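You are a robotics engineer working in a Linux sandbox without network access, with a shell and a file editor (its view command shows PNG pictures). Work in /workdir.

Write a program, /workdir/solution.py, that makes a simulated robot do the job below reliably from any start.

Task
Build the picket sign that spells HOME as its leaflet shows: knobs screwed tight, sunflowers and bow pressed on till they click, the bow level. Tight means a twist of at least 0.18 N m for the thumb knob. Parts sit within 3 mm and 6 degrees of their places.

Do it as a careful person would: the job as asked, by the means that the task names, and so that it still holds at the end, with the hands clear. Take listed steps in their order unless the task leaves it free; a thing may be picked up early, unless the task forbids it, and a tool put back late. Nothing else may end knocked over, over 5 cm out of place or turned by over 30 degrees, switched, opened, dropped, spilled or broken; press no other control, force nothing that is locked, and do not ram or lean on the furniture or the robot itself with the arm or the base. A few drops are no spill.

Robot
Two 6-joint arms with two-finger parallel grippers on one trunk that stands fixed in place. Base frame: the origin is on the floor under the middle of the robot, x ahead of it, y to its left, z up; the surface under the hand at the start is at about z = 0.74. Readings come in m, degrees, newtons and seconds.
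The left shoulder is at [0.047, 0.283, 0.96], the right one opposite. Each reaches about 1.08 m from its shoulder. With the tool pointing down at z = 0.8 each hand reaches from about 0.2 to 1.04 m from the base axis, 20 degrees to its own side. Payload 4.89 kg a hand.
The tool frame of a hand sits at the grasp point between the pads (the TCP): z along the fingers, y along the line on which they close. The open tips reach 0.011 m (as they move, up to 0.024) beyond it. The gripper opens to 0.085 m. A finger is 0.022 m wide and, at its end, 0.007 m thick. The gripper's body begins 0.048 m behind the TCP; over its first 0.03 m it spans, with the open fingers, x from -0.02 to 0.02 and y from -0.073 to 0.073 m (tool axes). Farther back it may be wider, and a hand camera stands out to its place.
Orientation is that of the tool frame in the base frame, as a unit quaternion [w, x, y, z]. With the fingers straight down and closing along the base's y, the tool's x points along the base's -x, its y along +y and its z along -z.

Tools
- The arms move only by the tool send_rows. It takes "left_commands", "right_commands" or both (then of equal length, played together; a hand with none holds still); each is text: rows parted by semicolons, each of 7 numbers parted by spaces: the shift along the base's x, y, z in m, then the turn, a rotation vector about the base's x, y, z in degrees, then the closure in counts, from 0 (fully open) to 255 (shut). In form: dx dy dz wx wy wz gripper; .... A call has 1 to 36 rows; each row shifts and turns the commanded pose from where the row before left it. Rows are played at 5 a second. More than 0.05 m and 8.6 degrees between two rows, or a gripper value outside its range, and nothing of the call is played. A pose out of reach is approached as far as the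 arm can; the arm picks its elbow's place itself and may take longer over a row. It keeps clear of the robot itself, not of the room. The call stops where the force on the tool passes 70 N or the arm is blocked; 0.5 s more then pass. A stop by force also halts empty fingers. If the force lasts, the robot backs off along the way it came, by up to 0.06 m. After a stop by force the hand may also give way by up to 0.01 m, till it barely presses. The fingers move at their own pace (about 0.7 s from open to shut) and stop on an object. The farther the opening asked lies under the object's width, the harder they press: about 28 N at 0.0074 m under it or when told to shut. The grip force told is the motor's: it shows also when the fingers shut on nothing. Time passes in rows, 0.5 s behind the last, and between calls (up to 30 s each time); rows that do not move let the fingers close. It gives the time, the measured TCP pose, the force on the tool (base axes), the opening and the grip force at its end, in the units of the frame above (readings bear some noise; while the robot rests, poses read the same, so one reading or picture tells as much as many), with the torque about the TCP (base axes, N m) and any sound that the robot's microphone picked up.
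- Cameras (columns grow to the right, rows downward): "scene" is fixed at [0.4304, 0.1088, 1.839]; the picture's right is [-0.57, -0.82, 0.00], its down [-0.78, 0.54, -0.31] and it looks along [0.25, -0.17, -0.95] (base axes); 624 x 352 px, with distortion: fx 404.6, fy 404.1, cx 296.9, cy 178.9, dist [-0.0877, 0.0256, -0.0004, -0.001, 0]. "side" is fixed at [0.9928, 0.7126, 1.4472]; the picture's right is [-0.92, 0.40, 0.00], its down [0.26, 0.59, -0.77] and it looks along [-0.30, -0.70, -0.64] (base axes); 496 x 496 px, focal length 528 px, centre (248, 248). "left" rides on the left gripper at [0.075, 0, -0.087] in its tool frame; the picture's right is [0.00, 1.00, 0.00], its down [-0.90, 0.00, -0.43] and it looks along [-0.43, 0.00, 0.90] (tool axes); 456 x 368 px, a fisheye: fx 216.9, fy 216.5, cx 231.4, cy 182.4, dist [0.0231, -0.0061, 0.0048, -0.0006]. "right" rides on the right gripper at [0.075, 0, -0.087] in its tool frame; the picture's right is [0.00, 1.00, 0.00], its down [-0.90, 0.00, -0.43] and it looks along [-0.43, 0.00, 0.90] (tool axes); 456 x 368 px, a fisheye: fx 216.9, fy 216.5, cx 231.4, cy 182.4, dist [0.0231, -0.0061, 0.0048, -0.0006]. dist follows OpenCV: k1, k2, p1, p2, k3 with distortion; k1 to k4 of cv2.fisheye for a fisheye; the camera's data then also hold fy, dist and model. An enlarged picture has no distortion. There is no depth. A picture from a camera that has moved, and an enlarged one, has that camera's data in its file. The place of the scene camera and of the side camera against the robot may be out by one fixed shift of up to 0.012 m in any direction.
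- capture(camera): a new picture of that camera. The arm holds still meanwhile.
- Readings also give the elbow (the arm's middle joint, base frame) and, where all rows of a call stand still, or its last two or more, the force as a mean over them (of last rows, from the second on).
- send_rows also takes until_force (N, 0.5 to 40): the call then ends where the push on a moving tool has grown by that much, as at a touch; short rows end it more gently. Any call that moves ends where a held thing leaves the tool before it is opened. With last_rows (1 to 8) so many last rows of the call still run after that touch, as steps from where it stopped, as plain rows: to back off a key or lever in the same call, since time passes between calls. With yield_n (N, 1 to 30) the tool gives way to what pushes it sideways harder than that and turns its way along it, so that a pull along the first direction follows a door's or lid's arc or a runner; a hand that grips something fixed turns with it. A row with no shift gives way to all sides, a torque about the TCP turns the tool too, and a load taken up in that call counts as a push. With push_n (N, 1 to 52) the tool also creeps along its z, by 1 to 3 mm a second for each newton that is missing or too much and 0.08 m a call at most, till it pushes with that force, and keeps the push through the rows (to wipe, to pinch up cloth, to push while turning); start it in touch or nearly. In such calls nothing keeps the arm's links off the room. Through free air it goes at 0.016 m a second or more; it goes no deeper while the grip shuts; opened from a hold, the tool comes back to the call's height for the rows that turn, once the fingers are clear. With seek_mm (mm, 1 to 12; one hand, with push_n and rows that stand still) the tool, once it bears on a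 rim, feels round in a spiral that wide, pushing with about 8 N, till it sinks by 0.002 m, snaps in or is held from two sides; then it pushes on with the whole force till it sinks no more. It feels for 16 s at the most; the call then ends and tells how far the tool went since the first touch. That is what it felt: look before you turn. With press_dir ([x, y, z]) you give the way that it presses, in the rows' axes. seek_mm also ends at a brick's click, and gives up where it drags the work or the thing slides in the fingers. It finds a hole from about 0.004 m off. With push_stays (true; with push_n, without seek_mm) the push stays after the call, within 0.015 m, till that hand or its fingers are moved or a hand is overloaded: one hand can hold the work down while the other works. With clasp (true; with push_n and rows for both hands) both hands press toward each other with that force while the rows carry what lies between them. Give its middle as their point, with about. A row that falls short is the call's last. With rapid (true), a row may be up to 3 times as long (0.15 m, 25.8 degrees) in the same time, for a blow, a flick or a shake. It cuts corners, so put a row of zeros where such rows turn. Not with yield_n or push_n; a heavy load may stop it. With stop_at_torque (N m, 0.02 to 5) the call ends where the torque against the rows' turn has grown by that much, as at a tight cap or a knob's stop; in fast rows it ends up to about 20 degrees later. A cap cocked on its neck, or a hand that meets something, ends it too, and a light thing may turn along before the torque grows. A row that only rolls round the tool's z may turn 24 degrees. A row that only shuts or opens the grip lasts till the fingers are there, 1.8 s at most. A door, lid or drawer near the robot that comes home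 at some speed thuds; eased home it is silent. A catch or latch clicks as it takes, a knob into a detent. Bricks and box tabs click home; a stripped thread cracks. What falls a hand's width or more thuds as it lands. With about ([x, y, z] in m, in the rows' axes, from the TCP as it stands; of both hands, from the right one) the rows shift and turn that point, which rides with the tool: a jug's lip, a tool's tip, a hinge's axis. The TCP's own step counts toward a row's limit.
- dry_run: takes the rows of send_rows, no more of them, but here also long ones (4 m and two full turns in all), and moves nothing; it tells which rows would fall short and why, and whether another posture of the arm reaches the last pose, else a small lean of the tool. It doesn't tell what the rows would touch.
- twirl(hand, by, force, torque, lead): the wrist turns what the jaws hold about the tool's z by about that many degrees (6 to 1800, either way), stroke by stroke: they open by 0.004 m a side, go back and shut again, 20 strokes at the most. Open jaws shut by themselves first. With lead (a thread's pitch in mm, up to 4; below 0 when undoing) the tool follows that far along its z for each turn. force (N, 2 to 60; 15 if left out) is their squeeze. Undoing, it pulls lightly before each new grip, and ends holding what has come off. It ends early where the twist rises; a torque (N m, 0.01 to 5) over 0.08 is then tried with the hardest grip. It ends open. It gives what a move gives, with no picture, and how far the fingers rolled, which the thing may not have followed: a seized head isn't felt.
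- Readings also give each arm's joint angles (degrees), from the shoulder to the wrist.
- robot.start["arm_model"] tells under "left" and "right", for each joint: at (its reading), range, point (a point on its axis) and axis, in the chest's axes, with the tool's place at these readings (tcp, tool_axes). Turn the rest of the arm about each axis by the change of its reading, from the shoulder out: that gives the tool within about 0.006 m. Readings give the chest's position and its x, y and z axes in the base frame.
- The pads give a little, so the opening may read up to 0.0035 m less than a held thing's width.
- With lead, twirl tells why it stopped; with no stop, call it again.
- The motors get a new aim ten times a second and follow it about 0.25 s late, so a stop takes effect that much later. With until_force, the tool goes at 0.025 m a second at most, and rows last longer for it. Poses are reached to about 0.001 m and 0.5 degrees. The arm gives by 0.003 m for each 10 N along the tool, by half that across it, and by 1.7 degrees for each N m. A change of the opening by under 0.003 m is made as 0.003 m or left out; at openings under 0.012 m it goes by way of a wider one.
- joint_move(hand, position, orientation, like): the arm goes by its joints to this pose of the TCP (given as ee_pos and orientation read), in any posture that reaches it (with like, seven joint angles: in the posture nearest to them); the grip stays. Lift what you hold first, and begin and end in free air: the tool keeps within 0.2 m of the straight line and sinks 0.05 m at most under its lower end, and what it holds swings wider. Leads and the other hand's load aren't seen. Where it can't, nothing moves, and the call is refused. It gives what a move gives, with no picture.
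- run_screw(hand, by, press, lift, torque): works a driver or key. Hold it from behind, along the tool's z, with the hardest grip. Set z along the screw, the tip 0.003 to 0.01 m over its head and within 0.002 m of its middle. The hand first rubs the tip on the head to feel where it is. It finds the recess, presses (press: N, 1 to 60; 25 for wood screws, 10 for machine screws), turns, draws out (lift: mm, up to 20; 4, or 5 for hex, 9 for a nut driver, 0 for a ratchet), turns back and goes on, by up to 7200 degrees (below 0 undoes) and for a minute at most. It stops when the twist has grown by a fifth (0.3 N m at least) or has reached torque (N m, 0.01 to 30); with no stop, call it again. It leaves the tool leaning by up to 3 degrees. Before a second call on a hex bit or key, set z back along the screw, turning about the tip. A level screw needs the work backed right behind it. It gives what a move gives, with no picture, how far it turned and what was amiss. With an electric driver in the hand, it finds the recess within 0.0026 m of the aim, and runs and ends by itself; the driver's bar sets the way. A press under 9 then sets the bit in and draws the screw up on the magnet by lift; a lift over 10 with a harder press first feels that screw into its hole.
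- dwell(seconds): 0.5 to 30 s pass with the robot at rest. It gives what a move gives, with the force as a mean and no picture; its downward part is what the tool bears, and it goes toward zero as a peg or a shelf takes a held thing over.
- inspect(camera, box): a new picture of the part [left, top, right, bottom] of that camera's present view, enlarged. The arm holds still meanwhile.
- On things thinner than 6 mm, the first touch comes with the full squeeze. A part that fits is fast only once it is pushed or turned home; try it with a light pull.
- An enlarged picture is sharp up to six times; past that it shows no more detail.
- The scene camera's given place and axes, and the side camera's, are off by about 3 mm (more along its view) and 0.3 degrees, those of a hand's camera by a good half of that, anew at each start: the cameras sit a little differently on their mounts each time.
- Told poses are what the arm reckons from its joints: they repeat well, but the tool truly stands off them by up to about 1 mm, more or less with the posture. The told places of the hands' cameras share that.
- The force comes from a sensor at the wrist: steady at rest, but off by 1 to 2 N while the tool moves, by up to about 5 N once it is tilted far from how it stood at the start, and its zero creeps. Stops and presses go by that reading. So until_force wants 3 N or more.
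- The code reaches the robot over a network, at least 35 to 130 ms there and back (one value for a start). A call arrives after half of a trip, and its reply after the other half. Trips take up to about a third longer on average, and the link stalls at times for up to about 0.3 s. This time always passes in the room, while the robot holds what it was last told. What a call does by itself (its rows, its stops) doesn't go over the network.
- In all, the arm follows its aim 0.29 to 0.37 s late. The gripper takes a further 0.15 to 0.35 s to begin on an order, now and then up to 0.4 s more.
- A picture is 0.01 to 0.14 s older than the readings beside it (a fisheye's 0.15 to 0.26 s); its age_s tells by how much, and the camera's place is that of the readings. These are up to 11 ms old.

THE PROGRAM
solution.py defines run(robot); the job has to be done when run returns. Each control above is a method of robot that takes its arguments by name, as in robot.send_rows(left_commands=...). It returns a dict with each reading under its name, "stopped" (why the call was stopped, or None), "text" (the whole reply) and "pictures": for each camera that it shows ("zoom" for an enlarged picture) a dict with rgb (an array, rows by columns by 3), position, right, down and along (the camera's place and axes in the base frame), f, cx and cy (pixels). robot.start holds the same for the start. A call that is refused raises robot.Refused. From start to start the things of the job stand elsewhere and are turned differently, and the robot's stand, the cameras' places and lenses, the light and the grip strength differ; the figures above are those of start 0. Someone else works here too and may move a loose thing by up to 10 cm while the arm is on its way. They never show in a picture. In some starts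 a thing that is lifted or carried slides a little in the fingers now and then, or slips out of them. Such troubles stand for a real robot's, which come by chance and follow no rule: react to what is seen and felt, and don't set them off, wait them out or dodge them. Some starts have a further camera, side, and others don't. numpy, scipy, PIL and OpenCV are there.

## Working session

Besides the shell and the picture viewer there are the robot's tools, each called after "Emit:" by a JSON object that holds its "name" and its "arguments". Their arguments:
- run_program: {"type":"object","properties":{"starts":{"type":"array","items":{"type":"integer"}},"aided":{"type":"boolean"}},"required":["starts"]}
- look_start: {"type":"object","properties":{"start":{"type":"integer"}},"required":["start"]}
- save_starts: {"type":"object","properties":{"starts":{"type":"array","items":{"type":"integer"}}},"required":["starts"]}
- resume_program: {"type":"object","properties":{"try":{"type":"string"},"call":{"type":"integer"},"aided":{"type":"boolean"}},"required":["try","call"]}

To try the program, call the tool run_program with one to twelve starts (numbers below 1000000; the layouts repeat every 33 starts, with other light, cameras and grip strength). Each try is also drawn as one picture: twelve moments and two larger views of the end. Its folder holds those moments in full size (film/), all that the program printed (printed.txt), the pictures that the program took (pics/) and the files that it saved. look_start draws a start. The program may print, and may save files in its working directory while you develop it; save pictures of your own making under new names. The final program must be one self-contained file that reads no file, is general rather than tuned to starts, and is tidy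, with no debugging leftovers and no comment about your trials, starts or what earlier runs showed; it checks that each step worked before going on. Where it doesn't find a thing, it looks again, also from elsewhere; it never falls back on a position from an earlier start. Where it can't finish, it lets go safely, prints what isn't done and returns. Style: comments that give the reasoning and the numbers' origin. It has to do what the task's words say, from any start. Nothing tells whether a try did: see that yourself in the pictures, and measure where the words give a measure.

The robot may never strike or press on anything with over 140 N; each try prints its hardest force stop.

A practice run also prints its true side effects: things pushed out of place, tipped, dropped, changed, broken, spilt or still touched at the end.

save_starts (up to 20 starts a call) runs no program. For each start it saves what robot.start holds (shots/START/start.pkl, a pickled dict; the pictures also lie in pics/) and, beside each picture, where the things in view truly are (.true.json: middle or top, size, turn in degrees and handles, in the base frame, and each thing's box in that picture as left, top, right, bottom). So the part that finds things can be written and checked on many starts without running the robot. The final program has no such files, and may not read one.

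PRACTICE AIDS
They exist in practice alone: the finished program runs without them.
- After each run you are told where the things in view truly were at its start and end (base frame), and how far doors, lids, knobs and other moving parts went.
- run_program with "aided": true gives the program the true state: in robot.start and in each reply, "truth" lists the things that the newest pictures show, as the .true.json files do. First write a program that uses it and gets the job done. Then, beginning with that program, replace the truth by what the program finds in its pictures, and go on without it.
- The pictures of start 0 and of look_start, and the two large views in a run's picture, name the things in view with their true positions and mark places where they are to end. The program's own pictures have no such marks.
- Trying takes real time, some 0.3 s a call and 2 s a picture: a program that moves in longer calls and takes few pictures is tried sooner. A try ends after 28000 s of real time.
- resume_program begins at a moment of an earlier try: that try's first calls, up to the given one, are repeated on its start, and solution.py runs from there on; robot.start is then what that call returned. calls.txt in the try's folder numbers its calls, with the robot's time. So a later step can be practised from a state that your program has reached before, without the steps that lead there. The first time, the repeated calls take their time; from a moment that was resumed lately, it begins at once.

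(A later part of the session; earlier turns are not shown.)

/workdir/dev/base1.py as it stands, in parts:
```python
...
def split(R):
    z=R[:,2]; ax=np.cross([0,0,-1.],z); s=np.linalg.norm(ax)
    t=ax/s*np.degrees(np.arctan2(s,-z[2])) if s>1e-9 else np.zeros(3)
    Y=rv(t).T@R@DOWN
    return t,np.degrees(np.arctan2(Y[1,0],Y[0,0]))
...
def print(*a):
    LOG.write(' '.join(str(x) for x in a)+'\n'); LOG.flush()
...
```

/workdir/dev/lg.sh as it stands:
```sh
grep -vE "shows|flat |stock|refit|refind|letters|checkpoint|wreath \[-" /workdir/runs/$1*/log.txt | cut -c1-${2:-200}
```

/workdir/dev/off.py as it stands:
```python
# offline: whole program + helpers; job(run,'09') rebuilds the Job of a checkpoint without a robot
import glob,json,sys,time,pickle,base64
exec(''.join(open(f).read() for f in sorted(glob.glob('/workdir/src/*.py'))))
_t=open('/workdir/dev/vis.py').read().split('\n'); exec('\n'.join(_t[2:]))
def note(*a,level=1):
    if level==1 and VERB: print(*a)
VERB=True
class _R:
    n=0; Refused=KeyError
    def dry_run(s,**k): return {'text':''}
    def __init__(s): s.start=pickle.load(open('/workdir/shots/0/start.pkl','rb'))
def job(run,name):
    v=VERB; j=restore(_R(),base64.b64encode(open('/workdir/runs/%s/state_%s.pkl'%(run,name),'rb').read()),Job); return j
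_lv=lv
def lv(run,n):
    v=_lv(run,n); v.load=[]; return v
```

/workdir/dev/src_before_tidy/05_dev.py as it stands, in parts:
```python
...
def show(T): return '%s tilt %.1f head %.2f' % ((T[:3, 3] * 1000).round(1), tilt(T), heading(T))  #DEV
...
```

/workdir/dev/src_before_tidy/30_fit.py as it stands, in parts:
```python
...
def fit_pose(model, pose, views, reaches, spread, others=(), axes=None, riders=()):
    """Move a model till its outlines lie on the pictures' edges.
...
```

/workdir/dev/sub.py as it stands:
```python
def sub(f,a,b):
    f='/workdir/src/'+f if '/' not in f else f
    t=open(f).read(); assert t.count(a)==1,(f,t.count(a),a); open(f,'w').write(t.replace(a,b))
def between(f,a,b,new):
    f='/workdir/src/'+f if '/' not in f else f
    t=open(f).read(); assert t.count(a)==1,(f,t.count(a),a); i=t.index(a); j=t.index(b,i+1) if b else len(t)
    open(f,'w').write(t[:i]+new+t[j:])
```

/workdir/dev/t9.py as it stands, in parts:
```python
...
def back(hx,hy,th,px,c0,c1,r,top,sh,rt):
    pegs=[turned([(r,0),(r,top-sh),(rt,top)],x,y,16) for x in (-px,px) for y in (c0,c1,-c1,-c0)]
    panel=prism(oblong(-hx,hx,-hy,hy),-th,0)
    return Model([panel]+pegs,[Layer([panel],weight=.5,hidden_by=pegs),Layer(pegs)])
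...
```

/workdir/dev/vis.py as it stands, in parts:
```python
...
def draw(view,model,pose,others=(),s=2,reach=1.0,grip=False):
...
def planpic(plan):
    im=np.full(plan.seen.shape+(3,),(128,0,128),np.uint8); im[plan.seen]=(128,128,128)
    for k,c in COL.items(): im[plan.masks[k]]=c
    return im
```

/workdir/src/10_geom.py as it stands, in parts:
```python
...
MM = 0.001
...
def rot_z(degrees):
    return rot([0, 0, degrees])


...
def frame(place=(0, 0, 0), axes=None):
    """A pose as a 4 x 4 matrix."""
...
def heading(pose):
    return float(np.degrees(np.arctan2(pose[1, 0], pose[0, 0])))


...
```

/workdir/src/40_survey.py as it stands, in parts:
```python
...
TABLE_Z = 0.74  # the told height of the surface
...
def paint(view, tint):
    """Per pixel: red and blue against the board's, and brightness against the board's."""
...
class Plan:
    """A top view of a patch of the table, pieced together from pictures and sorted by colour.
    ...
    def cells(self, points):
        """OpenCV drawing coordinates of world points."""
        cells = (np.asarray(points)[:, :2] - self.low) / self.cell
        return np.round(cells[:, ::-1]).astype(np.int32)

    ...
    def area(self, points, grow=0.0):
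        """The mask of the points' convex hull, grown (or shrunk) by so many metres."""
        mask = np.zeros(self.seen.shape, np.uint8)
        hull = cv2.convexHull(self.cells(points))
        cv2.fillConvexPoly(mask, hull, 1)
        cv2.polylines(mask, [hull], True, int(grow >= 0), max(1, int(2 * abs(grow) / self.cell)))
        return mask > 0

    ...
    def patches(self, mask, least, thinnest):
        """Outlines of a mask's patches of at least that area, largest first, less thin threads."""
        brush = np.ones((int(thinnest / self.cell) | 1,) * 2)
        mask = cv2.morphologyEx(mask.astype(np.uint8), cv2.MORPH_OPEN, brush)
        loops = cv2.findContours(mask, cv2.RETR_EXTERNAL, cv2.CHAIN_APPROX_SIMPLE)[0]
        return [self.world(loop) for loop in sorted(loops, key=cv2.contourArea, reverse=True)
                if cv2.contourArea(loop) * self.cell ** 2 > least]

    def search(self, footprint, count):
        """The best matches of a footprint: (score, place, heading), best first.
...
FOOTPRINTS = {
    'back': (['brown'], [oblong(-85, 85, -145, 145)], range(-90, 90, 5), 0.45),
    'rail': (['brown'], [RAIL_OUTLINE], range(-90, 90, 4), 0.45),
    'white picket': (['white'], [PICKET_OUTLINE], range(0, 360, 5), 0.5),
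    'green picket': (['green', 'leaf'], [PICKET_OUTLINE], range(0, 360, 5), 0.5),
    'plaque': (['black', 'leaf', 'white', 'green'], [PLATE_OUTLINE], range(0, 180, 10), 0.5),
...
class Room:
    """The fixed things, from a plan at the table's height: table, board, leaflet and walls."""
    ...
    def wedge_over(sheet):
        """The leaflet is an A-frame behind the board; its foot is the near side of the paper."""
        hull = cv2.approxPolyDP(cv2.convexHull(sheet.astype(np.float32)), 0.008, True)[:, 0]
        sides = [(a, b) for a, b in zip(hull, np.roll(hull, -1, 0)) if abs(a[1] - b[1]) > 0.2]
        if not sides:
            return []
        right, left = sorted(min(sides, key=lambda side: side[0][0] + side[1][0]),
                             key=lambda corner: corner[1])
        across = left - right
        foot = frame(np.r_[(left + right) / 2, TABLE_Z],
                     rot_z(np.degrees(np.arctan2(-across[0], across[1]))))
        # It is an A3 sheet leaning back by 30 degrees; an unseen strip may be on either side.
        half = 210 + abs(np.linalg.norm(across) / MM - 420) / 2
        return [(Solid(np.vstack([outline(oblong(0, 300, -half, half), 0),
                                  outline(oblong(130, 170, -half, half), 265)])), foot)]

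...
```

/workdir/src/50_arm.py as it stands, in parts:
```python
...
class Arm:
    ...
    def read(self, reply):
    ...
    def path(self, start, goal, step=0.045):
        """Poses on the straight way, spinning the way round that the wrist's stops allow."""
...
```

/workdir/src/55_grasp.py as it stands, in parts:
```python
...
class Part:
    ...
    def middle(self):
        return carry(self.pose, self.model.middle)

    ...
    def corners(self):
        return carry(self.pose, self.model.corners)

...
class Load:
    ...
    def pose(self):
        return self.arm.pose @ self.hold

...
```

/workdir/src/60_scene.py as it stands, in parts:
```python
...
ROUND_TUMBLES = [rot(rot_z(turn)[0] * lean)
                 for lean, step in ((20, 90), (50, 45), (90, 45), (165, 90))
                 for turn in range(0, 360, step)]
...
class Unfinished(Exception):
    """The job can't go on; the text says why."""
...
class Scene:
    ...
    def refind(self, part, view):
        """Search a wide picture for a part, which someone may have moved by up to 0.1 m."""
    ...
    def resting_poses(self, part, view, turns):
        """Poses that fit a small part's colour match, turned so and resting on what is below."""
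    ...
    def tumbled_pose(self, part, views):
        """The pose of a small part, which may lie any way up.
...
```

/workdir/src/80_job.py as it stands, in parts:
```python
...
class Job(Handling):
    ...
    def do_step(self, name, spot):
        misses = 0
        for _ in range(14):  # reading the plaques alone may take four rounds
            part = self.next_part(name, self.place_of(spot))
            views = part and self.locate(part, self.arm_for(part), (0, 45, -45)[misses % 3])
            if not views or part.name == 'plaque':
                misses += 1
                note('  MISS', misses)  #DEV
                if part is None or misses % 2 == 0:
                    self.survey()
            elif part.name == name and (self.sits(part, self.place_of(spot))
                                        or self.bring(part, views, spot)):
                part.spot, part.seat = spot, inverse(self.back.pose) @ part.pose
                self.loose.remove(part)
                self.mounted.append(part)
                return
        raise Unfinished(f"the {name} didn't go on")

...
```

View /workdir/m.png

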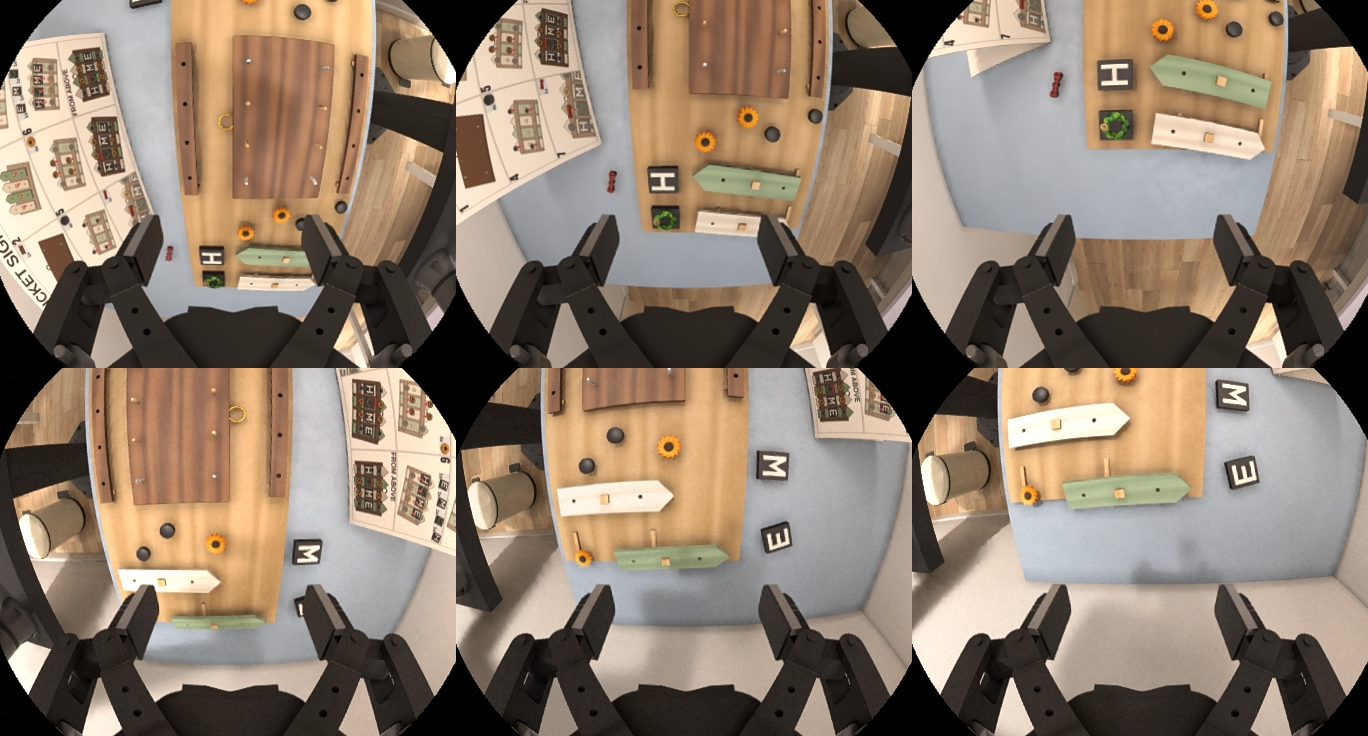

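View /workdir/runs/025_start67/pics/000_side.png

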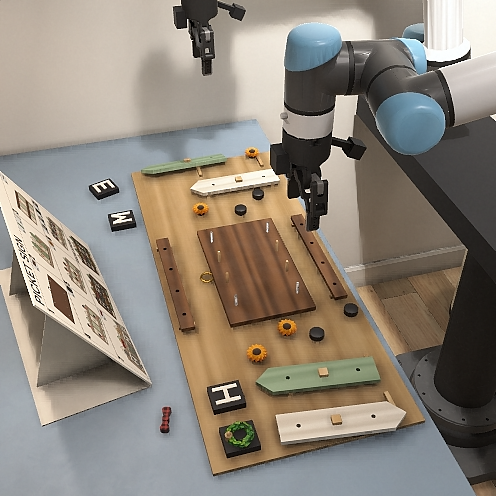

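```bash
cd /workdir && cat > /tmp/a.py <<'EOF'
exec(open('/workdir/dev/off.py').read())
run='025_start67'
j=job(run,'00'); views=[lv(run,n) for n in range(6)]
print(j.room.leaflet[0][1][:3,3], heading(j.room.leaflet[0][1]), j.room.leaflet[0][0].corners.max(0))
plan = Plan(views, j.room.table.min(0), j.room.table.max(0), 0.002, room=j.room)
im=planpic(plan)
print(plan.masks['red'].sum())
fp=FOOTPRINTS['bow']; print(plan.search(fp[:3]+(0.01,),2))
v=views[2]
np.set_printoptions(linewidth=250,precision=2)
print(v.paint[72:98:2,138:151,0]); print(v.paint[72:98:2,138:151,1]); print(v.rgb[84,138:151])
crop=cv2.resize(v.rgb[60:110,120:170].astype(np.uint8)[:,:,::-1],None,fx=10,fy=10,interpolation=0)
im=cv2.resize(im,None,fx=1.5,fy=1.5,interpolation=0); H=max(im.shape[0],500)
pad=lambda a:np.pad(a,((0,H-a.shape[0]),(0,0),(0,0)))
cv2.imwrite('/workdir/m.png',np.hstack([pad(im),pad(crop)]))
EOF
python3 /tmp/a.py; grep -h "stock bow" runs/02[45]_*/log.txt | grep -v '\[\]' | cut -c1-60
```

```text
[0.905  0.1075 0.74  ] 9.366518020629883 [0.3    0.2725 0.265 ]
27
[(np.float64(0.1525423675775528), array([0.852, 0.314, 0.763]), np.float64(160.0)), (np.float64(0.13744065165519714), array([0.866, 0.312, 0.763]), np.float64(40.0))]
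[[-0.24 -0.23 -0.21 -0.15 -0.06  0.05  0.13  0.15  0.12  0.06 -0.01 -0.11 -0.19]
 [-0.24 -0.22 -0.16 -0.04  0.18  0.44  0.56  0.54  0.47  0.41  0.3   0.09 -0.12]
 [-0.23 -0.21 -0.15 -0.02  0.21  0.45  0.56  0.55  0.51  0.45  0.33  0.09 -0.13]
 [-0.24 -0.22 -0.19 -0.1   0.11  0.4   0.54  0.53  0.51  0.43  0.2  -0.06 -0.18]
 [-0.23 -0.23 -0.2  -0.13  0.05  0.32  0.47  0.48  0.43  0.2  -0.07 -0.19 -0.22]
 [-0.23 -0.2  -0.15 -0.03  0.19  0.4   0.47  0.45  0.28 -0.01 -0.17 -0.22 -0.23]
 [-0.21 -0.15 -0.01  0.24  0.46  0.51  0.49  0.44  0.27 -0.02 -0.18 -0.22 -0.23]
 [-0.21 -0.14  0.01  0.29  0.49  0.51  0.47  0.35  0.11 -0.11 -0.2  -0.23 -0.24]
 [-0.2  -0.14  0.02  0.31  0.51  0.53  0.49  0.24 -0.06 -0.19 -0.23 -0.24 -0.24]
 [-0.13 -0.    0.24  0.48  0.54  0.51  0.43  0.19 -0.09 -0.21 -0.24 -0.24 -0.24]
 [ 0.04  0.27  0.52  0.59  0.55  0.49  0.39  0.15 -0.11 -0.22 -0.24 -0.24 -0.25]
 [ 0.19  0.42  0.54  0.54  0.5   0.46  0.34  0.12 -0.11 -0.21 -0.24 -0.25 -0.25]
 [-0.05  0.08  0.2   0.28  0.29  0.23  0.1  -0.06 -0.18 -0.23 -0.24 -0.25 -0.25]]
[[0.36 0.36 0.36 0.35 0.34 0.33 0.32 0.32 0.32 0.33 0.33 0.34 0.35]
 [0.36 0.36 0.35 0.34 0.31 0.26 0.24 0.24 0.26 0.27 0.28 0.3  0.33]
 [0.36 0.36 0.35 0.34 0.31 0.27 0.25 0.26 0.27 0.27 0.29 0.32 0.34]
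 [0.36 0.36 0.35 0.35 0.32 0.28 0.26 0.26 0.26 0.28 0.32 0.34 0.35]
 [0.36 0.36 0.36 0.35 0.33 0.29 0.27 0.27 0.28 0.31 0.34 0.35 0.36]
 [0.36 0.36 0.35 0.34 0.31 0.28 0.27 0.27 0.3  0.34 0.35 0.36 0.36]
 [0.36 0.35 0.34 0.3  0.26 0.26 0.26 0.27 0.3  0.34 0.35 0.36 0.36]
 [0.36 0.35 0.33 0.3  0.26 0.26 0.27 0.29 0.32 0.35 0.36 0.36 0.36]
 [0.36 0.35 0.34 0.3  0.26 0.26 0.27 0.3  0.34 0.36 0.36 0.36 0.37]
 [0.35 0.34 0.32 0.28 0.26 0.27 0.28 0.31 0.34 0.36 0.36 0.37 0.37]
 [0.34 0.31 0.27 0.26 0.26 0.26 0.27 0.3  0.34 0.36 0.36 0.37 0.37]
 [0.33 0.3  0.27 0.26 0.27 0.27 0.29 0.32 0.35 0.36 0.37 0.37 0.37]
 [0.35 0.34 0.32 0.3  0.3  0.31 0.33 0.35 0.36 0.37 0.37 0.37 0.37]]
[[181. 174. 176.]
 [183. 167. 167.]
 [141. 109. 107.]
 [102.  53.  49.]
 [113.  49.  43.]
 [138.  60.  54.]
 [143.  65.  59.]
 [104.  48.  43.]
 [ 59.  30.  28.]
 [ 47.  35.  34.]
 [ 87.  83.  83.]
 [131. 129. 129.]
 [137. 134. 136.]]
  stock bow [(0.62, [861.0, 176.0], 0.0)]
  stock bow [(0.64, [866.0, 329.0], 160.0)]
  stock bow [(0.53, [1002.0, 194.0], 90.0)]
  stock bow [(0.79, [884.0, 264.0], 170.0)]
  stock bow [(0.51, [703.0, 204.0], 20.0)]
  stock bow [(0.62, [934.0, 218.0], 20.0)]
  stock bow [(0.62, [1020.0, 203.0], 160.0)]
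  stock bow [(0.66, [914.0, 313.0], 40.0)]
  stock bow [(0.59, [807.0, 170.0], 160.0)]
  stock bow [(0.52, [913.0, 147.0], 90.0)]
  stock bow [(0.69, [916.0, 298.0], 110.0)]
  stock bow [(0.6, [818.0, 208.0], 140.0)]
  stock bow [(0.54, [749.0, 349.0], 140.0)]
  stock bow [(0.6, [992.0, 266.0], 50.0)]
  stock bow [(0.66, [849.0, 232.0], 10.0)]
  stock bow [(0.58, [703.0, 228.0], 70.0)]
  stock bow [(0.38, [840.0, 213.0], 20.0)]
  stock bow [(0.59, [954.0, 242.0], 110.0)]
  stock bow [(0.69, [861.0, 56.0], 80.0)]
  stock bow [(0.58, [939.0, 185.0], 110.0)]
  stock bow [(0.6, [861.0, 172.0], 0.0)]
```

View /workdir/m.png

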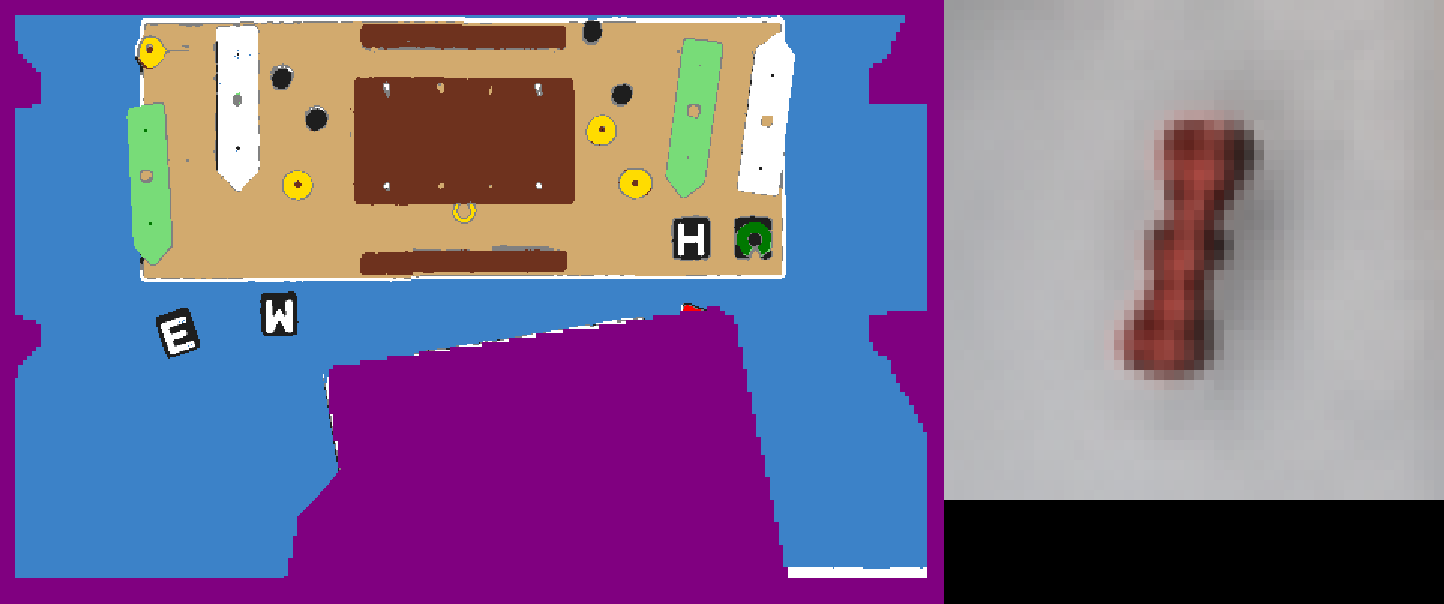

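```bash
cd /workdir && cat > /tmp/a.py <<'EOF'
exec(open('/workdir/dev/off.py').read())
run='025_start67'
views=[lv(run,n) for n in range(6)]
r=Room(views); plan=r.plan
im=planpic(plan); im[plan.masks['paper']]=(255,200,255)
top = plan.area(r.table, -0.004); top[:plan.cells(r.board + 0.009)[:, 1].max()] = False
sheet=plan.patches(plan.masks['paper'] & top, 0.015, 0)[0]
hull = cv2.approxPolyDP(cv2.convexHull(sheet.astype(np.float32)), 0.008, True)[:, 0]
print(hull)
cv2.polylines(im,[plan.cells(hull)],True,(0,0,0),1)
im=cv2.resize(im,None,fx=2,fy=2,interpolation=0)
cv2.imwrite('/workdir/m.png',im)
for d in sorted(glob.glob('/workdir/runs/0*')):
    run=d.split('/')[-1]
    try: j=job(run,'00')
    except Exception as e: continue
    if run[:3]<'019': continue
    print(run,[( (p[:2,3]*1000).round(), round(heading(p),1), round(s.corners.max(0)[1]*1000)) for s,p in j.room.leaflet], (j.back.pose[:2,3]*1000).round())
EOF
python3 /tmp/a.py
```

```text
[[ 0.962 -0.161]
 [ 1.088 -0.14 ]
 [ 1.244  0.055]
 [ 1.244  0.655]
 [ 0.881  0.253]
 [ 0.929 -0.038]]
019_start13 [(array([908., -56.]), -3.3, 213)] [637. -15.]
019_start14 [(array([812., -17.]), -2.5, 213)] [537.  35.]
019_start16 [(array([918.,  65.]), 3.8, 214)] [687.  36.]
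019_start17 [(array([946.,   6.]), -1.2, 211)] [687. -15.]
019_start19 [(array([944., -65.]), -5.0, 212)] [687. -65.]
019_start6 [(array([951., -36.]), -5.4, 214)] [686. -15.]
019_start7 [(array([899.,  16.]), -5.9, 215)] [637. -15.]
019_start8 [(array([1030., -110.]), 2.9, 213)] [787. -65.]
022_start35 [(array([1003.,  -88.]), 4.6, 214)] [737. -65.]
022_start36 [(array([935., -24.]), 1.6, 211)] [687. -15.]
023_start35 [(array([1004.,  -88.]), 4.9, 211)] [737. -65.]
023_start36 [(array([935., -23.]), 1.7, 213)] [687. -15.]
024_start33 [(array([956., -93.]), 11.6, 210)] [687. -15.]
024_start34 [(array([924.,  46.]), 10.4, 213)] [633.  21.]
024_start35 [(array([1003.,  -86.]), 4.6, 212)] [737. -65.]
024_start37 [(array([967., 119.]), -6.6, 225)] [687.  35.]
024_start38 [(array([852.,  61.]), -0.4, 210)] [588. -15.]
024_start39 [(array([953., -33.]), -5.0, 214)] [687. -16.]
024_start41 [(array([1030., -103.]), 3.0, 217)] [787. -64.]
024_start43 [(array([972., -16.]), -5.4, 214)] [687. -14.]
024_start46 [(array([908., -62.]), -5.0, 212)] [637. -15.]
024_start48 [(array([1003.,   69.]), -0.4, 211)] [737. -15.]
025_start36 [(array([935., -23.]), 1.7, 213)] [687. -15.]
025_start40 [(array([902.,  18.]), -6.7, 213)] [637. -15.]
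025_start42 [(array([881., -65.]), -5.0, 212)] [637. -65.]
025_start44 [(array([1013.,  -29.]), -2.5, 216)] [737. -65.]
025_start45 [(array([915., -56.]), 11.2, 212)] [637. -15.]
025_start47 [(array([812., -17.]), -2.5, 213)] [537.  35.]
025_start49 [(array([917.,  67.]), 3.4, 216)] [687.  35.]
025_start50 [(array([944.,   7.]), -0.8, 213)] [687. -15.]
025_start51 [(array([1003., -134.]), 15.4, 211)] [ 737. -115.]
025_start52 [(array([942., -67.]), -5.3, 211)] [686. -65.]
025_start66 [(array([950., -84.]), 10.4, 220)] [686. -16.]
025_start67 [(array([905., 107.]), 9.4, 273)] [633.  21.]
```

View /workdir/m.png

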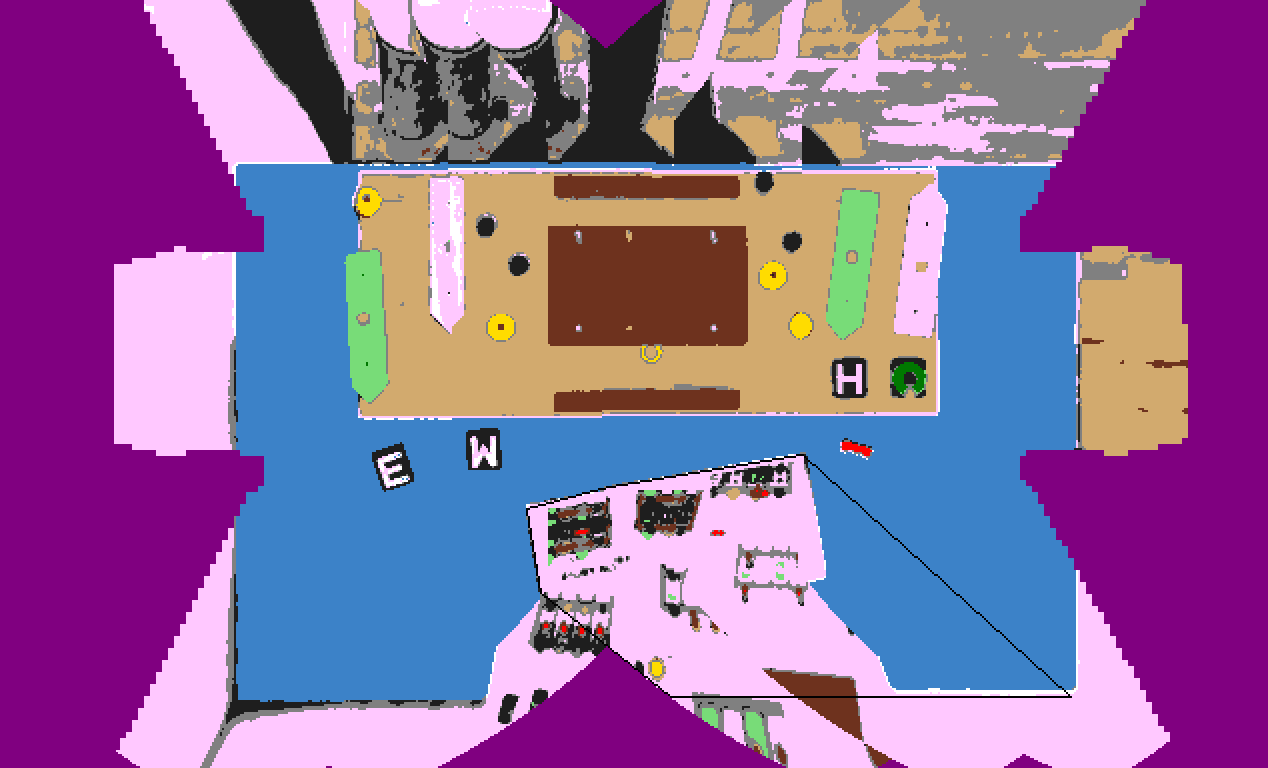

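```bash
cd /workdir && cat > /tmp/e.py <<'EOF'
exec(open('/workdir/dev/sub.py').read())
between('40_survey.py','''        hull = cv2.approxPolyDP(''','''        # It is an A3 sheet''','''        hull = cv2.approxPolyDP(cv2.convexHull(sheet.astype(np.float32)), 0.008, True)[:, 0]
        sides = [(a, b - a) for a, b in zip(hull, np.roll(hull, -1, 0))
                 if a[1] - b[1] > max(0.1, 2 * abs(a[0] - b[0]))]  # those that face the robot
        if not sides:
            return []
        corner, side = max(sides, key=lambda side: np.linalg.norm(side[1]))
        axes = rot_z(np.degrees(np.arctan2(side[0], -side[1])))
        # Seams between the pictures bend that side, so its ends are taken from a 20 mm strip.
        behind, along = ((sheet - corner) @ axes[:2, :2]).T
        right, left = np.percentile(along[behind < 0.02], (0, 100))
        foot = frame(np.r_[corner, TABLE_Z] + axes[:, 1] * (left + right) / 2, axes)
''')
sub('40_survey.py','half = 210 + abs(np.linalg.norm(across) / MM - 420) / 2','half = 210 + abs((left - right) / MM - 420) / 2')
EOF
python3 /tmp/e.py; cat > /tmp/a.py <<'EOF'
exec(open('/workdir/dev/off.py').read())
import os
f=lambda L:[( (p[:2,3]*1000).round(), round(heading(p),1), round(s.corners.max(0)[1]*1000)) for s,p in L]
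for d in sorted(glob.glob('/workdir/runs/0*')):
    run=d.split('/')[-1]
    if run[:3]<'015' or not os.path.exists(d+'/v005.pkl'): continue
    try: j=job(run,'00')
    except Exception as e: continue
    r=Room([lv(run,n) for n in range(6)])
    print(run,f(j.room.leaflet),f(r.leaflet))
EOF
python3 /tmp/a.py
```

```text
015_start1 [(array([923.,  47.]), 10.1, 214)] [(array([923.,  47.]), 10.1, 212)]
015_start10 [(array([974., -14.]), -3.3, 213)] [(array([974., -12.]), -3.3, 211)]
015_start13 [(array([906., -55.]), -3.7, 211)] [(array([906., -55.]), -3.7, 210)]
015_start15 [(array([1003.,   72.]), -1.3, 214)] [(array([1002.,   72.]), -1.3, 214)]
015_start18 [(array([1005., -137.]), 15.7, 214)] [(array([1006., -139.]), 15.7, 211)]
015_start4 [(array([967., 111.]), -6.2, 210)] [(array([967., 112.]), -6.2, 213)]
015_start6 [(array([951., -36.]), -5.4, 214)] [(array([952., -34.]), -5.4, 211)]
015_start8 [(array([1028., -107.]), 2.5, 216)] [(array([1028., -109.]), 2.5, 211)]
016_start7 [(array([900.,  18.]), -6.2, 213)] [(array([901.,  21.]), -6.2, 211)]
017_start1 [(array([924.,  49.]), 9.6, 213)] [(array([925.,  48.]), 9.6, 212)]
017_start11 [(array([1016.,  -24.]), -3.3, 211)] [(array([1016.,  -26.]), -3.3, 210)]
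017_start12 [(array([913., -53.]), 11.2, 212)] [(array([913., -56.]), 11.2, 212)]
017_start13 [(array([906., -55.]), -3.7, 211)] [(array([906., -56.]), -3.7, 210)]
017_start18 [(array([1005., -137.]), 15.7, 214)] [(array([1007., -141.]), 15.7, 215)]
017_start4 [(array([967., 111.]), -6.2, 210)] [(array([966., 109.]), -6.2, 211)]
017_start5 [(array([850.,  65.]), -0.4, 211)] [(array([849.,  64.]), -0.4, 210)]
017_start9 [(array([878., -62.]), -5.0, 212)] [(array([878., -64.]), -5.0, 210)]
019_start13 [(array([908., -56.]), -3.3, 213)] [(array([908., -55.]), -3.3, 210)]
019_start14 [(array([812., -17.]), -2.5, 213)] [(array([812., -14.]), -2.5, 211)]
019_start16 [(array([918.,  65.]), 3.8, 214)] [(array([918.,  67.]), 3.8, 212)]
019_start17 [(array([946.,   6.]), -1.2, 211)] [(array([946.,   6.]), -1.2, 212)]
019_start19 [(array([944., -65.]), -5.0, 212)] [(array([944., -66.]), -5.0, 211)]
019_start6 [(array([951., -36.]), -5.4, 214)] [(array([952., -36.]), -5.4, 211)]
019_start7 [(array([899.,  16.]), -5.9, 215)] [(array([900.,  21.]), -5.9, 210)]
019_start8 [(array([1030., -110.]), 2.9, 213)] [(array([1030., -114.]), 2.9, 213)]
022_start35 [(array([1003.,  -88.]), 4.6, 214)] [(array([1002.,  -87.]), 4.6, 214)]
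022_start36 [(array([935., -24.]), 1.6, 211)] [(array([935., -25.]), 1.6, 212)]
023_start35 [(array([1004.,  -88.]), 4.9, 211)] [(array([1004.,  -87.]), 4.9, 214)]
023_start36 [(array([935., -23.]), 1.7, 213)] [(array([935., -23.]), 1.7, 210)]
024_start33 [(array([956., -93.]), 11.6, 210)] [(array([956., -92.]), 11.6, 211)]
024_start34 [(array([924.,  46.]), 10.4, 213)] [(array([925.,  45.]), 10.4, 211)]
024_start35 [(array([1003.,  -86.]), 4.6, 212)] [(array([1003.,  -87.]), 4.6, 214)]
024_start37 [(array([967., 119.]), -6.6, 225)] [(array([965., 110.]), -6.6, 212)]
024_start38 [(array([852.,  61.]), -0.4, 210)] [(array([853.,  61.]), -0.4, 210)]
024_start39 [(array([953., -33.]), -5.0, 214)] [(array([953., -33.]), -5.0, 211)]
024_start41 [(array([1030., -103.]), 3.0, 217)] [(array([1030., -106.]), 3.0, 211)]
024_start43 [(array([972., -16.]), -5.4, 214)] [(array([972., -16.]), -5.4, 211)]
024_start46 [(array([908., -62.]), -5.0, 212)] [(array([908., -61.]), -5.0, 210)]
024_start48 [(array([1003.,   69.]), -0.4, 211)] [(array([1002.,   69.]), -0.4, 211)]
025_start36 [(array([935., -23.]), 1.7, 213)] [(array([935., -23.]), 1.7, 210)]
025_start40 [(array([902.,  18.]), -6.7, 213)] [(array([902.,  18.]), -6.7, 210)]
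025_start42 [(array([881., -65.]), -5.0, 212)] [(array([881., -66.]), -5.0, 212)]
025_start44 [(array([1013.,  -29.]), -2.5, 216)] [(array([1013.,  -27.]), -2.5, 211)]
025_start45 [(array([915., -56.]), 11.2, 212)] [(array([915., -55.]), 11.2, 211)]
025_start47 [(array([812., -17.]), -2.5, 213)] [(array([812., -17.]), -2.5, 210)]
025_start49 [(array([917.,  67.]), 3.4, 216)] [(array([917.,  68.]), 3.4, 214)]
025_start50 [(array([944.,   7.]), -0.8, 213)] [(array([944.,   7.]), -0.8, 210)]
025_start51 [(array([1003., -134.]), 15.4, 211)] [(array([1004., -138.]), 15.4, 212)]
025_start52 [(array([942., -67.]), -5.3, 211)] [(array([942., -67.]), -5.3, 213)]
025_start66 [(array([950., -84.]), 10.4, 220)] [(array([952., -94.]), 10.4, 210)]
025_start67 [(array([905., 107.]), 9.4, 273)] [(array([915.,  45.]), 9.4, 211)]
```

```bash
cd /workdir && cat > /tmp/e.py <<'EOF'
exec(open('/workdir/dev/sub.py').read())
sub('80_job.py','''                if part is None or misses % 2 == 0:
''','''                if part is None and misses > 3:
                    raise Unfinished(f"the {name} wasn't found")
                if part is None or misses % 2 == 0:
''')
EOF
python3 /tmp/e.py; dev/lg.sh 025_start67 190 | sed -n '/STEP 17/,/STEP 18/p'; dev/lg.sh 025_start50 190 | awk '/^STEP/{b=""} {b=b"\n"$0} /BLOCKED/{f=1} /check/&&f{print b; exit}'
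```

```text
STEP 17 E (0, -99.0, 9.0) t 1735.8
  located E [ 894.1 -359.3  740. ] tilt 0.2 head -161.23 share 0.89 views 242 
  plan direct right (180, 50, 0, [0.0, 0.0, 0.0]) pitch 0 open 66 cost 2.7 goal [631.8 -76.8 772. ] tilt 0.0 head -0.71
    MOVED
  located E [ 905.7 -275.6  740.6] tilt 0.3 head -157.72 share 0.89 views 246 
  plan direct right (180, 50, 0, [0.0, -0.0, 0.0]) pitch 0 open 66 cost 2.7 goal [631.8 -76.8 772. ] tilt 0.0 head -0.71
    gripped 0.0502 hold [-0.   0.3 27. ] tilt 179.7 head -0.06
    in hand 251 shift [ 0.08 -0.05  0.1 ] turn [ 0.21 -0.08  0.12] share 0.92 w 0.0502
    DROPPED at [ 772.4 -191.2  828.8] tilt 0.5 head -90.95 1777.8
  located E [ 803.3 -209.6  749.2] tilt 0.1 head -106.42 share 0.86 views 252 
  plan direct right (180, 50, 0, [-0.0, -0.0, 0.0]) pitch 0 open 66 cost 2.7 goal [631.8 -76.8 772. ] tilt 0.0 head -0.71
    gripped 0.0502 hold [ 1.2  0.1 25.5] tilt 179.7 head -0.20
    in hand 257 shift [-0.25 -0.08  0.08] turn [0.07 0.15 0.11] share 0.92 w 0.0502
    sign [258] [-0.19 -0.12  0.1 ] turn 0.07 share 0.76 279
    in hand 259 shift [-0.08 -0.03  0.16] turn [ 0.04 -0.06  0.01] share 0.92 w 0.0502
    host 260 [-0.18  0.06  0.  ] share 0.76 158 
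    down: height 6.1 off [0.53 0.41] force [1.2 0.5 0. ] True 
    PUSHED: height 5.9 off [0.43 0.61] 
    SEEK: height 5.5 off [-0.97 -0.59] force [-0.2  -0.28  7.19] True 
    sign [261] [ 0.14 -0.29 -0.  ] turn -0.06 share 0.79 269
    in hand 262 shift [ 1.92  0.8  -3.05] turn [ 0.59 -7.81  0.33] share 0.65 w 0.0502
    host 263 [-0.09  0.03  0.  ] share 0.80 157 
    down: height 12.1 off [-0.2  -0.06] force [2.  0.4 1. ] True 
    SEEK: height 7.5 off [ 1.9  -1.56] force [ 2.45 -0.41  7.68] True 
    sign [264] [-0.43 -0.    0.07] turn -0.03 share 0.74 296
    in hand 265 shift [-2.56 -0.74  6.55] turn [-0.24  2.57 -0.21] share 0.89 w 0.0502
    host 266 [-0.04 -0.07  0.  ] share 0.72 158 
    down: height 1.0 off [-0.14 -0.03] force [ 1.7 -0.2  0.9] True 
    sign [267] [ 0.19 -0.06 -0.03] turn -0.10 share 0.67 309
    check 268 [-0.52 -0.16] turn 0.12 shares [0.91]
STEP 18 bow (18.0, 33.0, 34.7) t 1885.5

STEP 13 sunflower (-62.0, -33.0, 18.0) t 1464.7
      poses ['0.27@0', '0.85@50', '0.84@50', '0.84@50', '0.85@50', '0.06@118', '0.25@177']
  located sunflower [ 837.4 -452.7  747.7] tilt 50.1 head -0.46 share 0.85 views 174 
  plan RESTAGE right (180, 37, 0, [-0.0, 0.0, 0.0]) pitch 60 open 53 cost 5.6 goal [ 615.3 -224.   752.9] tilt 25.0 head -90.06
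    gripped 0.0357 hold [-12.9   0.4  21.8] tilt 119.6 head -0.74
    in hand 179 shift [-0.03  0.07  0.05] turn [-0. -0. -0.] share 0.91 w 0.0357
    DROPPED at [ 756.4 -369.7  832.6] tilt 40.8 head -88.99 1498.8
      poses ['0.30@0', '0.48@54', '0.17@161', '0.31@32', '0.41@83', '0.17@86', '0.24@172']
  located sunflower [ 816.5 -466.4  747.1] tilt 54.0 head -21.63 share 0.48 views 180 
  plan RESTAGE right (180, 37, 0, [-0.0, -0.0, 0.0]) pitch 50 open 53 cost 4.6 goal [ 615.3 -224.   752.9] tilt 25.0 head 149.94
    gripped 0.0313 hold [-11.4  -0.9  26.7] tilt 130.1 head -0.24
    WRONG WIDTH
      poses ['0.49@0', '0.16@26', '0.14@165', '0.42@42', '0.52@70', '-0.17@121', '0.12@173']
  located sunflower [ 820.1 -468.3  750.2] tilt 69.8 head -41.65 share 0.53 views 185 
  plan RESTAGE right (210, 37, 0, [-5.6, 0.0, 2.1]) pitch 70 open 45 cost 13.2 goal [ 615.3 -224.   752.9] tilt 25.0 head 177.44
    BLOCKED 0.007107233281079844 True
      poses ['0.47@0', '0.38@70', '0.42@41', '0.51@36', '0.54@57', '0.03@129', '0.14@176']
  located sunflower [ 819.6 -470.7  747.4] tilt 57.3 head -3.09 share 0.54 views 189 
  plan RESTAGE right (210, 37, 0, [-5.0, 0.0, 3.2]) pitch 30 open 45 cost 11.0 goal [ 744.  -212.   749.8] tilt 5.0 head 179.91
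    gripped 0.0351 hold [-7.1  1.5 35.5] tilt 149.6 head 33.89
    in hand 194 shift [2.54 1.8  0.03] turn [ 0. -0.  0.] share 0.48 w 0.0351
    in hand 195 shift [-0.06  0.07 -0.76] turn [0. 0. 0.] share 0.52 w 0.0351
      poses ['0.89@0', '0.84@0', '0.83@0', '0.83@0', '0.85@0', '-0.01@177', '-0.03@171']
  located sunflower [ 723.7 -218.5  749.3] tilt 0.0 head -2.51 share 0.84 views 196 
  plan direct right (0, 37, 0, [0.0, 0.0, 0.0]) pitch 0 open 53 cost 0.0 goal [623.5 -47.  781. ] tilt 0.0 head -0.06
    gripped 0.0365 hold [ 0.6 -0.1 30.1] tilt 179.8 head -179.71
    in hand 201 shift [-0.39  0.04 -0.05] turn [-0.   -0.02  0.  ] share 0.89 w 0.0365
    sign [202] [0.87 0.61 0.01] turn 0.15 share 0.51 308
    in hand 203 shift [ 0.21 -0.02 -0.22] turn [ 0.   -0.02  0.  ] share 0.87 w 0.0365
    host 204 [-0.71 -0.56 -0.  ] share 0.89 52 
    down: height 1.9 off [0.26 0.23] force [0.7 0.4 1.4] True 
    press: sunk 1.2 force [-2.45 -2.14  8.1 ] snap
    sign [205] [-0.41 -0.22  0.15] turn -0.25 share 0.65 528
    check 206 [-0.02 -0.57] turn 0.41 shares [0.89]
```

```bash
cd /workdir && cat > /tmp/a.py <<'EOF'
exec(open('/workdir/dev/off.py').read())
run='025_start50'
ims=[cv2.resize(lv(run,n).rgb.astype(np.uint8)[:,:,::-1],(330,330)) for n in (180,181,182,184,185,186,187,193)]
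cv2.imwrite('/workdir/m.png',np.vstack([np.hstack(ims[:4]),np.hstack(ims[4:])]))
EOF
python3 /tmp/a.py
```

```text
(no output)
```

View /workdir/m.png

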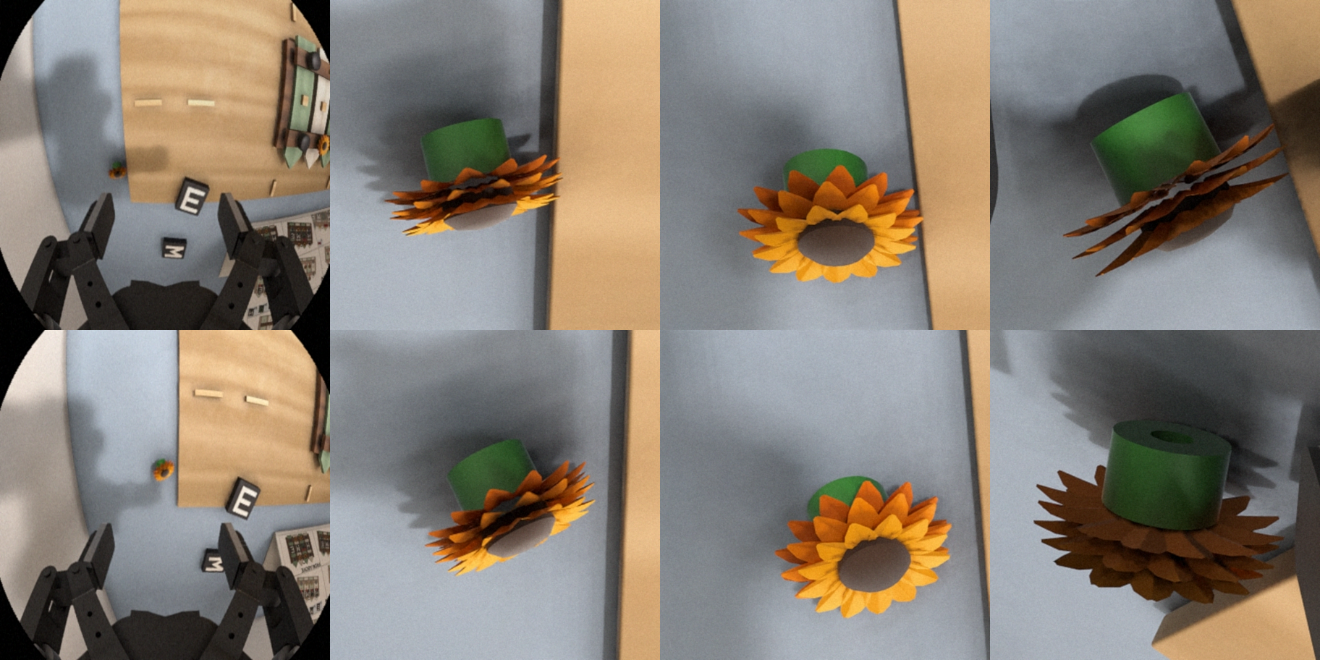

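```bash
cd /workdir && cat > /tmp/a.py <<'EOF'
exec(open('/workdir/dev/off.py').read())
run='025_start50'
j=job(run,'13'); ims=[]
for n0 in (180,185,189):
    views=[lv(run,n) for n in (n0,n0+1,n0+2)]
    part=min((p for p in j.loose if p.kind=='sunflower'),key=lambda p:p.middle[1])
    part.pose=frame([0.8165,-0.466,0.749]); j.refind(part,views[0])
    f=j.tumbled_pose(part,views); print(n0,[v.time for v in views],show(f.pose),f.pose[:3,2],f.share)
    for v in views[1:]:
        best=max((fit_pose(part.model,p,[v],(6,4,3,2,2,1.4,1,1),(5,5,1,15,15,15)) for p in j.resting_poses(part,views[0],ROUND_TUMBLES[4:12])),key=lambda f:f.share)
        print('   alone',v.number,show(best.pose),best.pose[:3,2],best.share)
        ims.append(cv2.resize(draw(v,part.model,f.pose,s=1,reach=2),(400,400)))
cv2.imwrite('/workdir/m.png',np.vstack([np.hstack(ims[0::2]),np.hstack(ims[1::2])]))
EOF
python3 /tmp/a.py
```

```text
    refind [(0.68, [-13.0, 8.0], 0.0)]
      poses ['0.31@0', '0.13@158', '0.29@35', '0.34@98', '0.44@83', '0.17@84', '0.31@164']
180 [1505.0, 1507.4, 1509.7] [ 818.55 -464.07  755.42] tilt 83.16 head -69.75 [-0.9837  0.1344  0.1192] 0.4371584824779793
   alone 181 [ 817.9  -460.87  750.95] tilt 65.08 head -12.77 [-0.8873 -0.1872  0.4214] 0.5555434006479685
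   alone 182 [ 814.69 -465.25  748.99] tilt 45.61 head 17.90 [-0.6439  0.3101  0.6995] 0.5094145367767967
    refind [(0.59, [-10.0, -7.0], 0.0)]
      poses ['0.47@0', '0.30@157', '0.36@70', '0.41@42', '0.53@70', '-0.14@117', '0.15@174']
185 [1533.4, 1535.6, 1537.9] [ 820.14 -468.27  750.14] tilt 69.76 head -30.39 [-0.8869 -0.306   0.346 ] 0.5402109040949545
   alone 186 [ 818.36 -465.68  751.46] tilt 70.35 head -36.48 [-0.8282 -0.4483  0.3363] 0.609303901713791
   alone 187 [ 817.1  -471.44  747.98] tilt 41.62 head -5.62 [-0.662   0.0532  0.7476] 0.6386614696509993
    refind [(0.57, [-10.0, -5.0], 0.0)]
      poses ['0.45@0', '0.45@42', '0.38@70', '0.46@48', '0.45@41', '0.40@155', '0.11@175']
189 [1564.0, 1566.1, 1568.4] [ 818.32 -470.3   743.43] tilt 47.69 head -17.27 [-0.7176 -0.1784  0.6732] 0.5144774935601875
   alone 190 [ 818.89 -465.92  750.43] tilt 70.29 head -37.54 [-0.8285 -0.4469  0.3373] 0.5846810901162095
   alone 191 [ 816.86 -471.52  747.89] tilt 41.53 head -3.41 [-0.661   0.0513  0.7487] 0.6563286133350134
```

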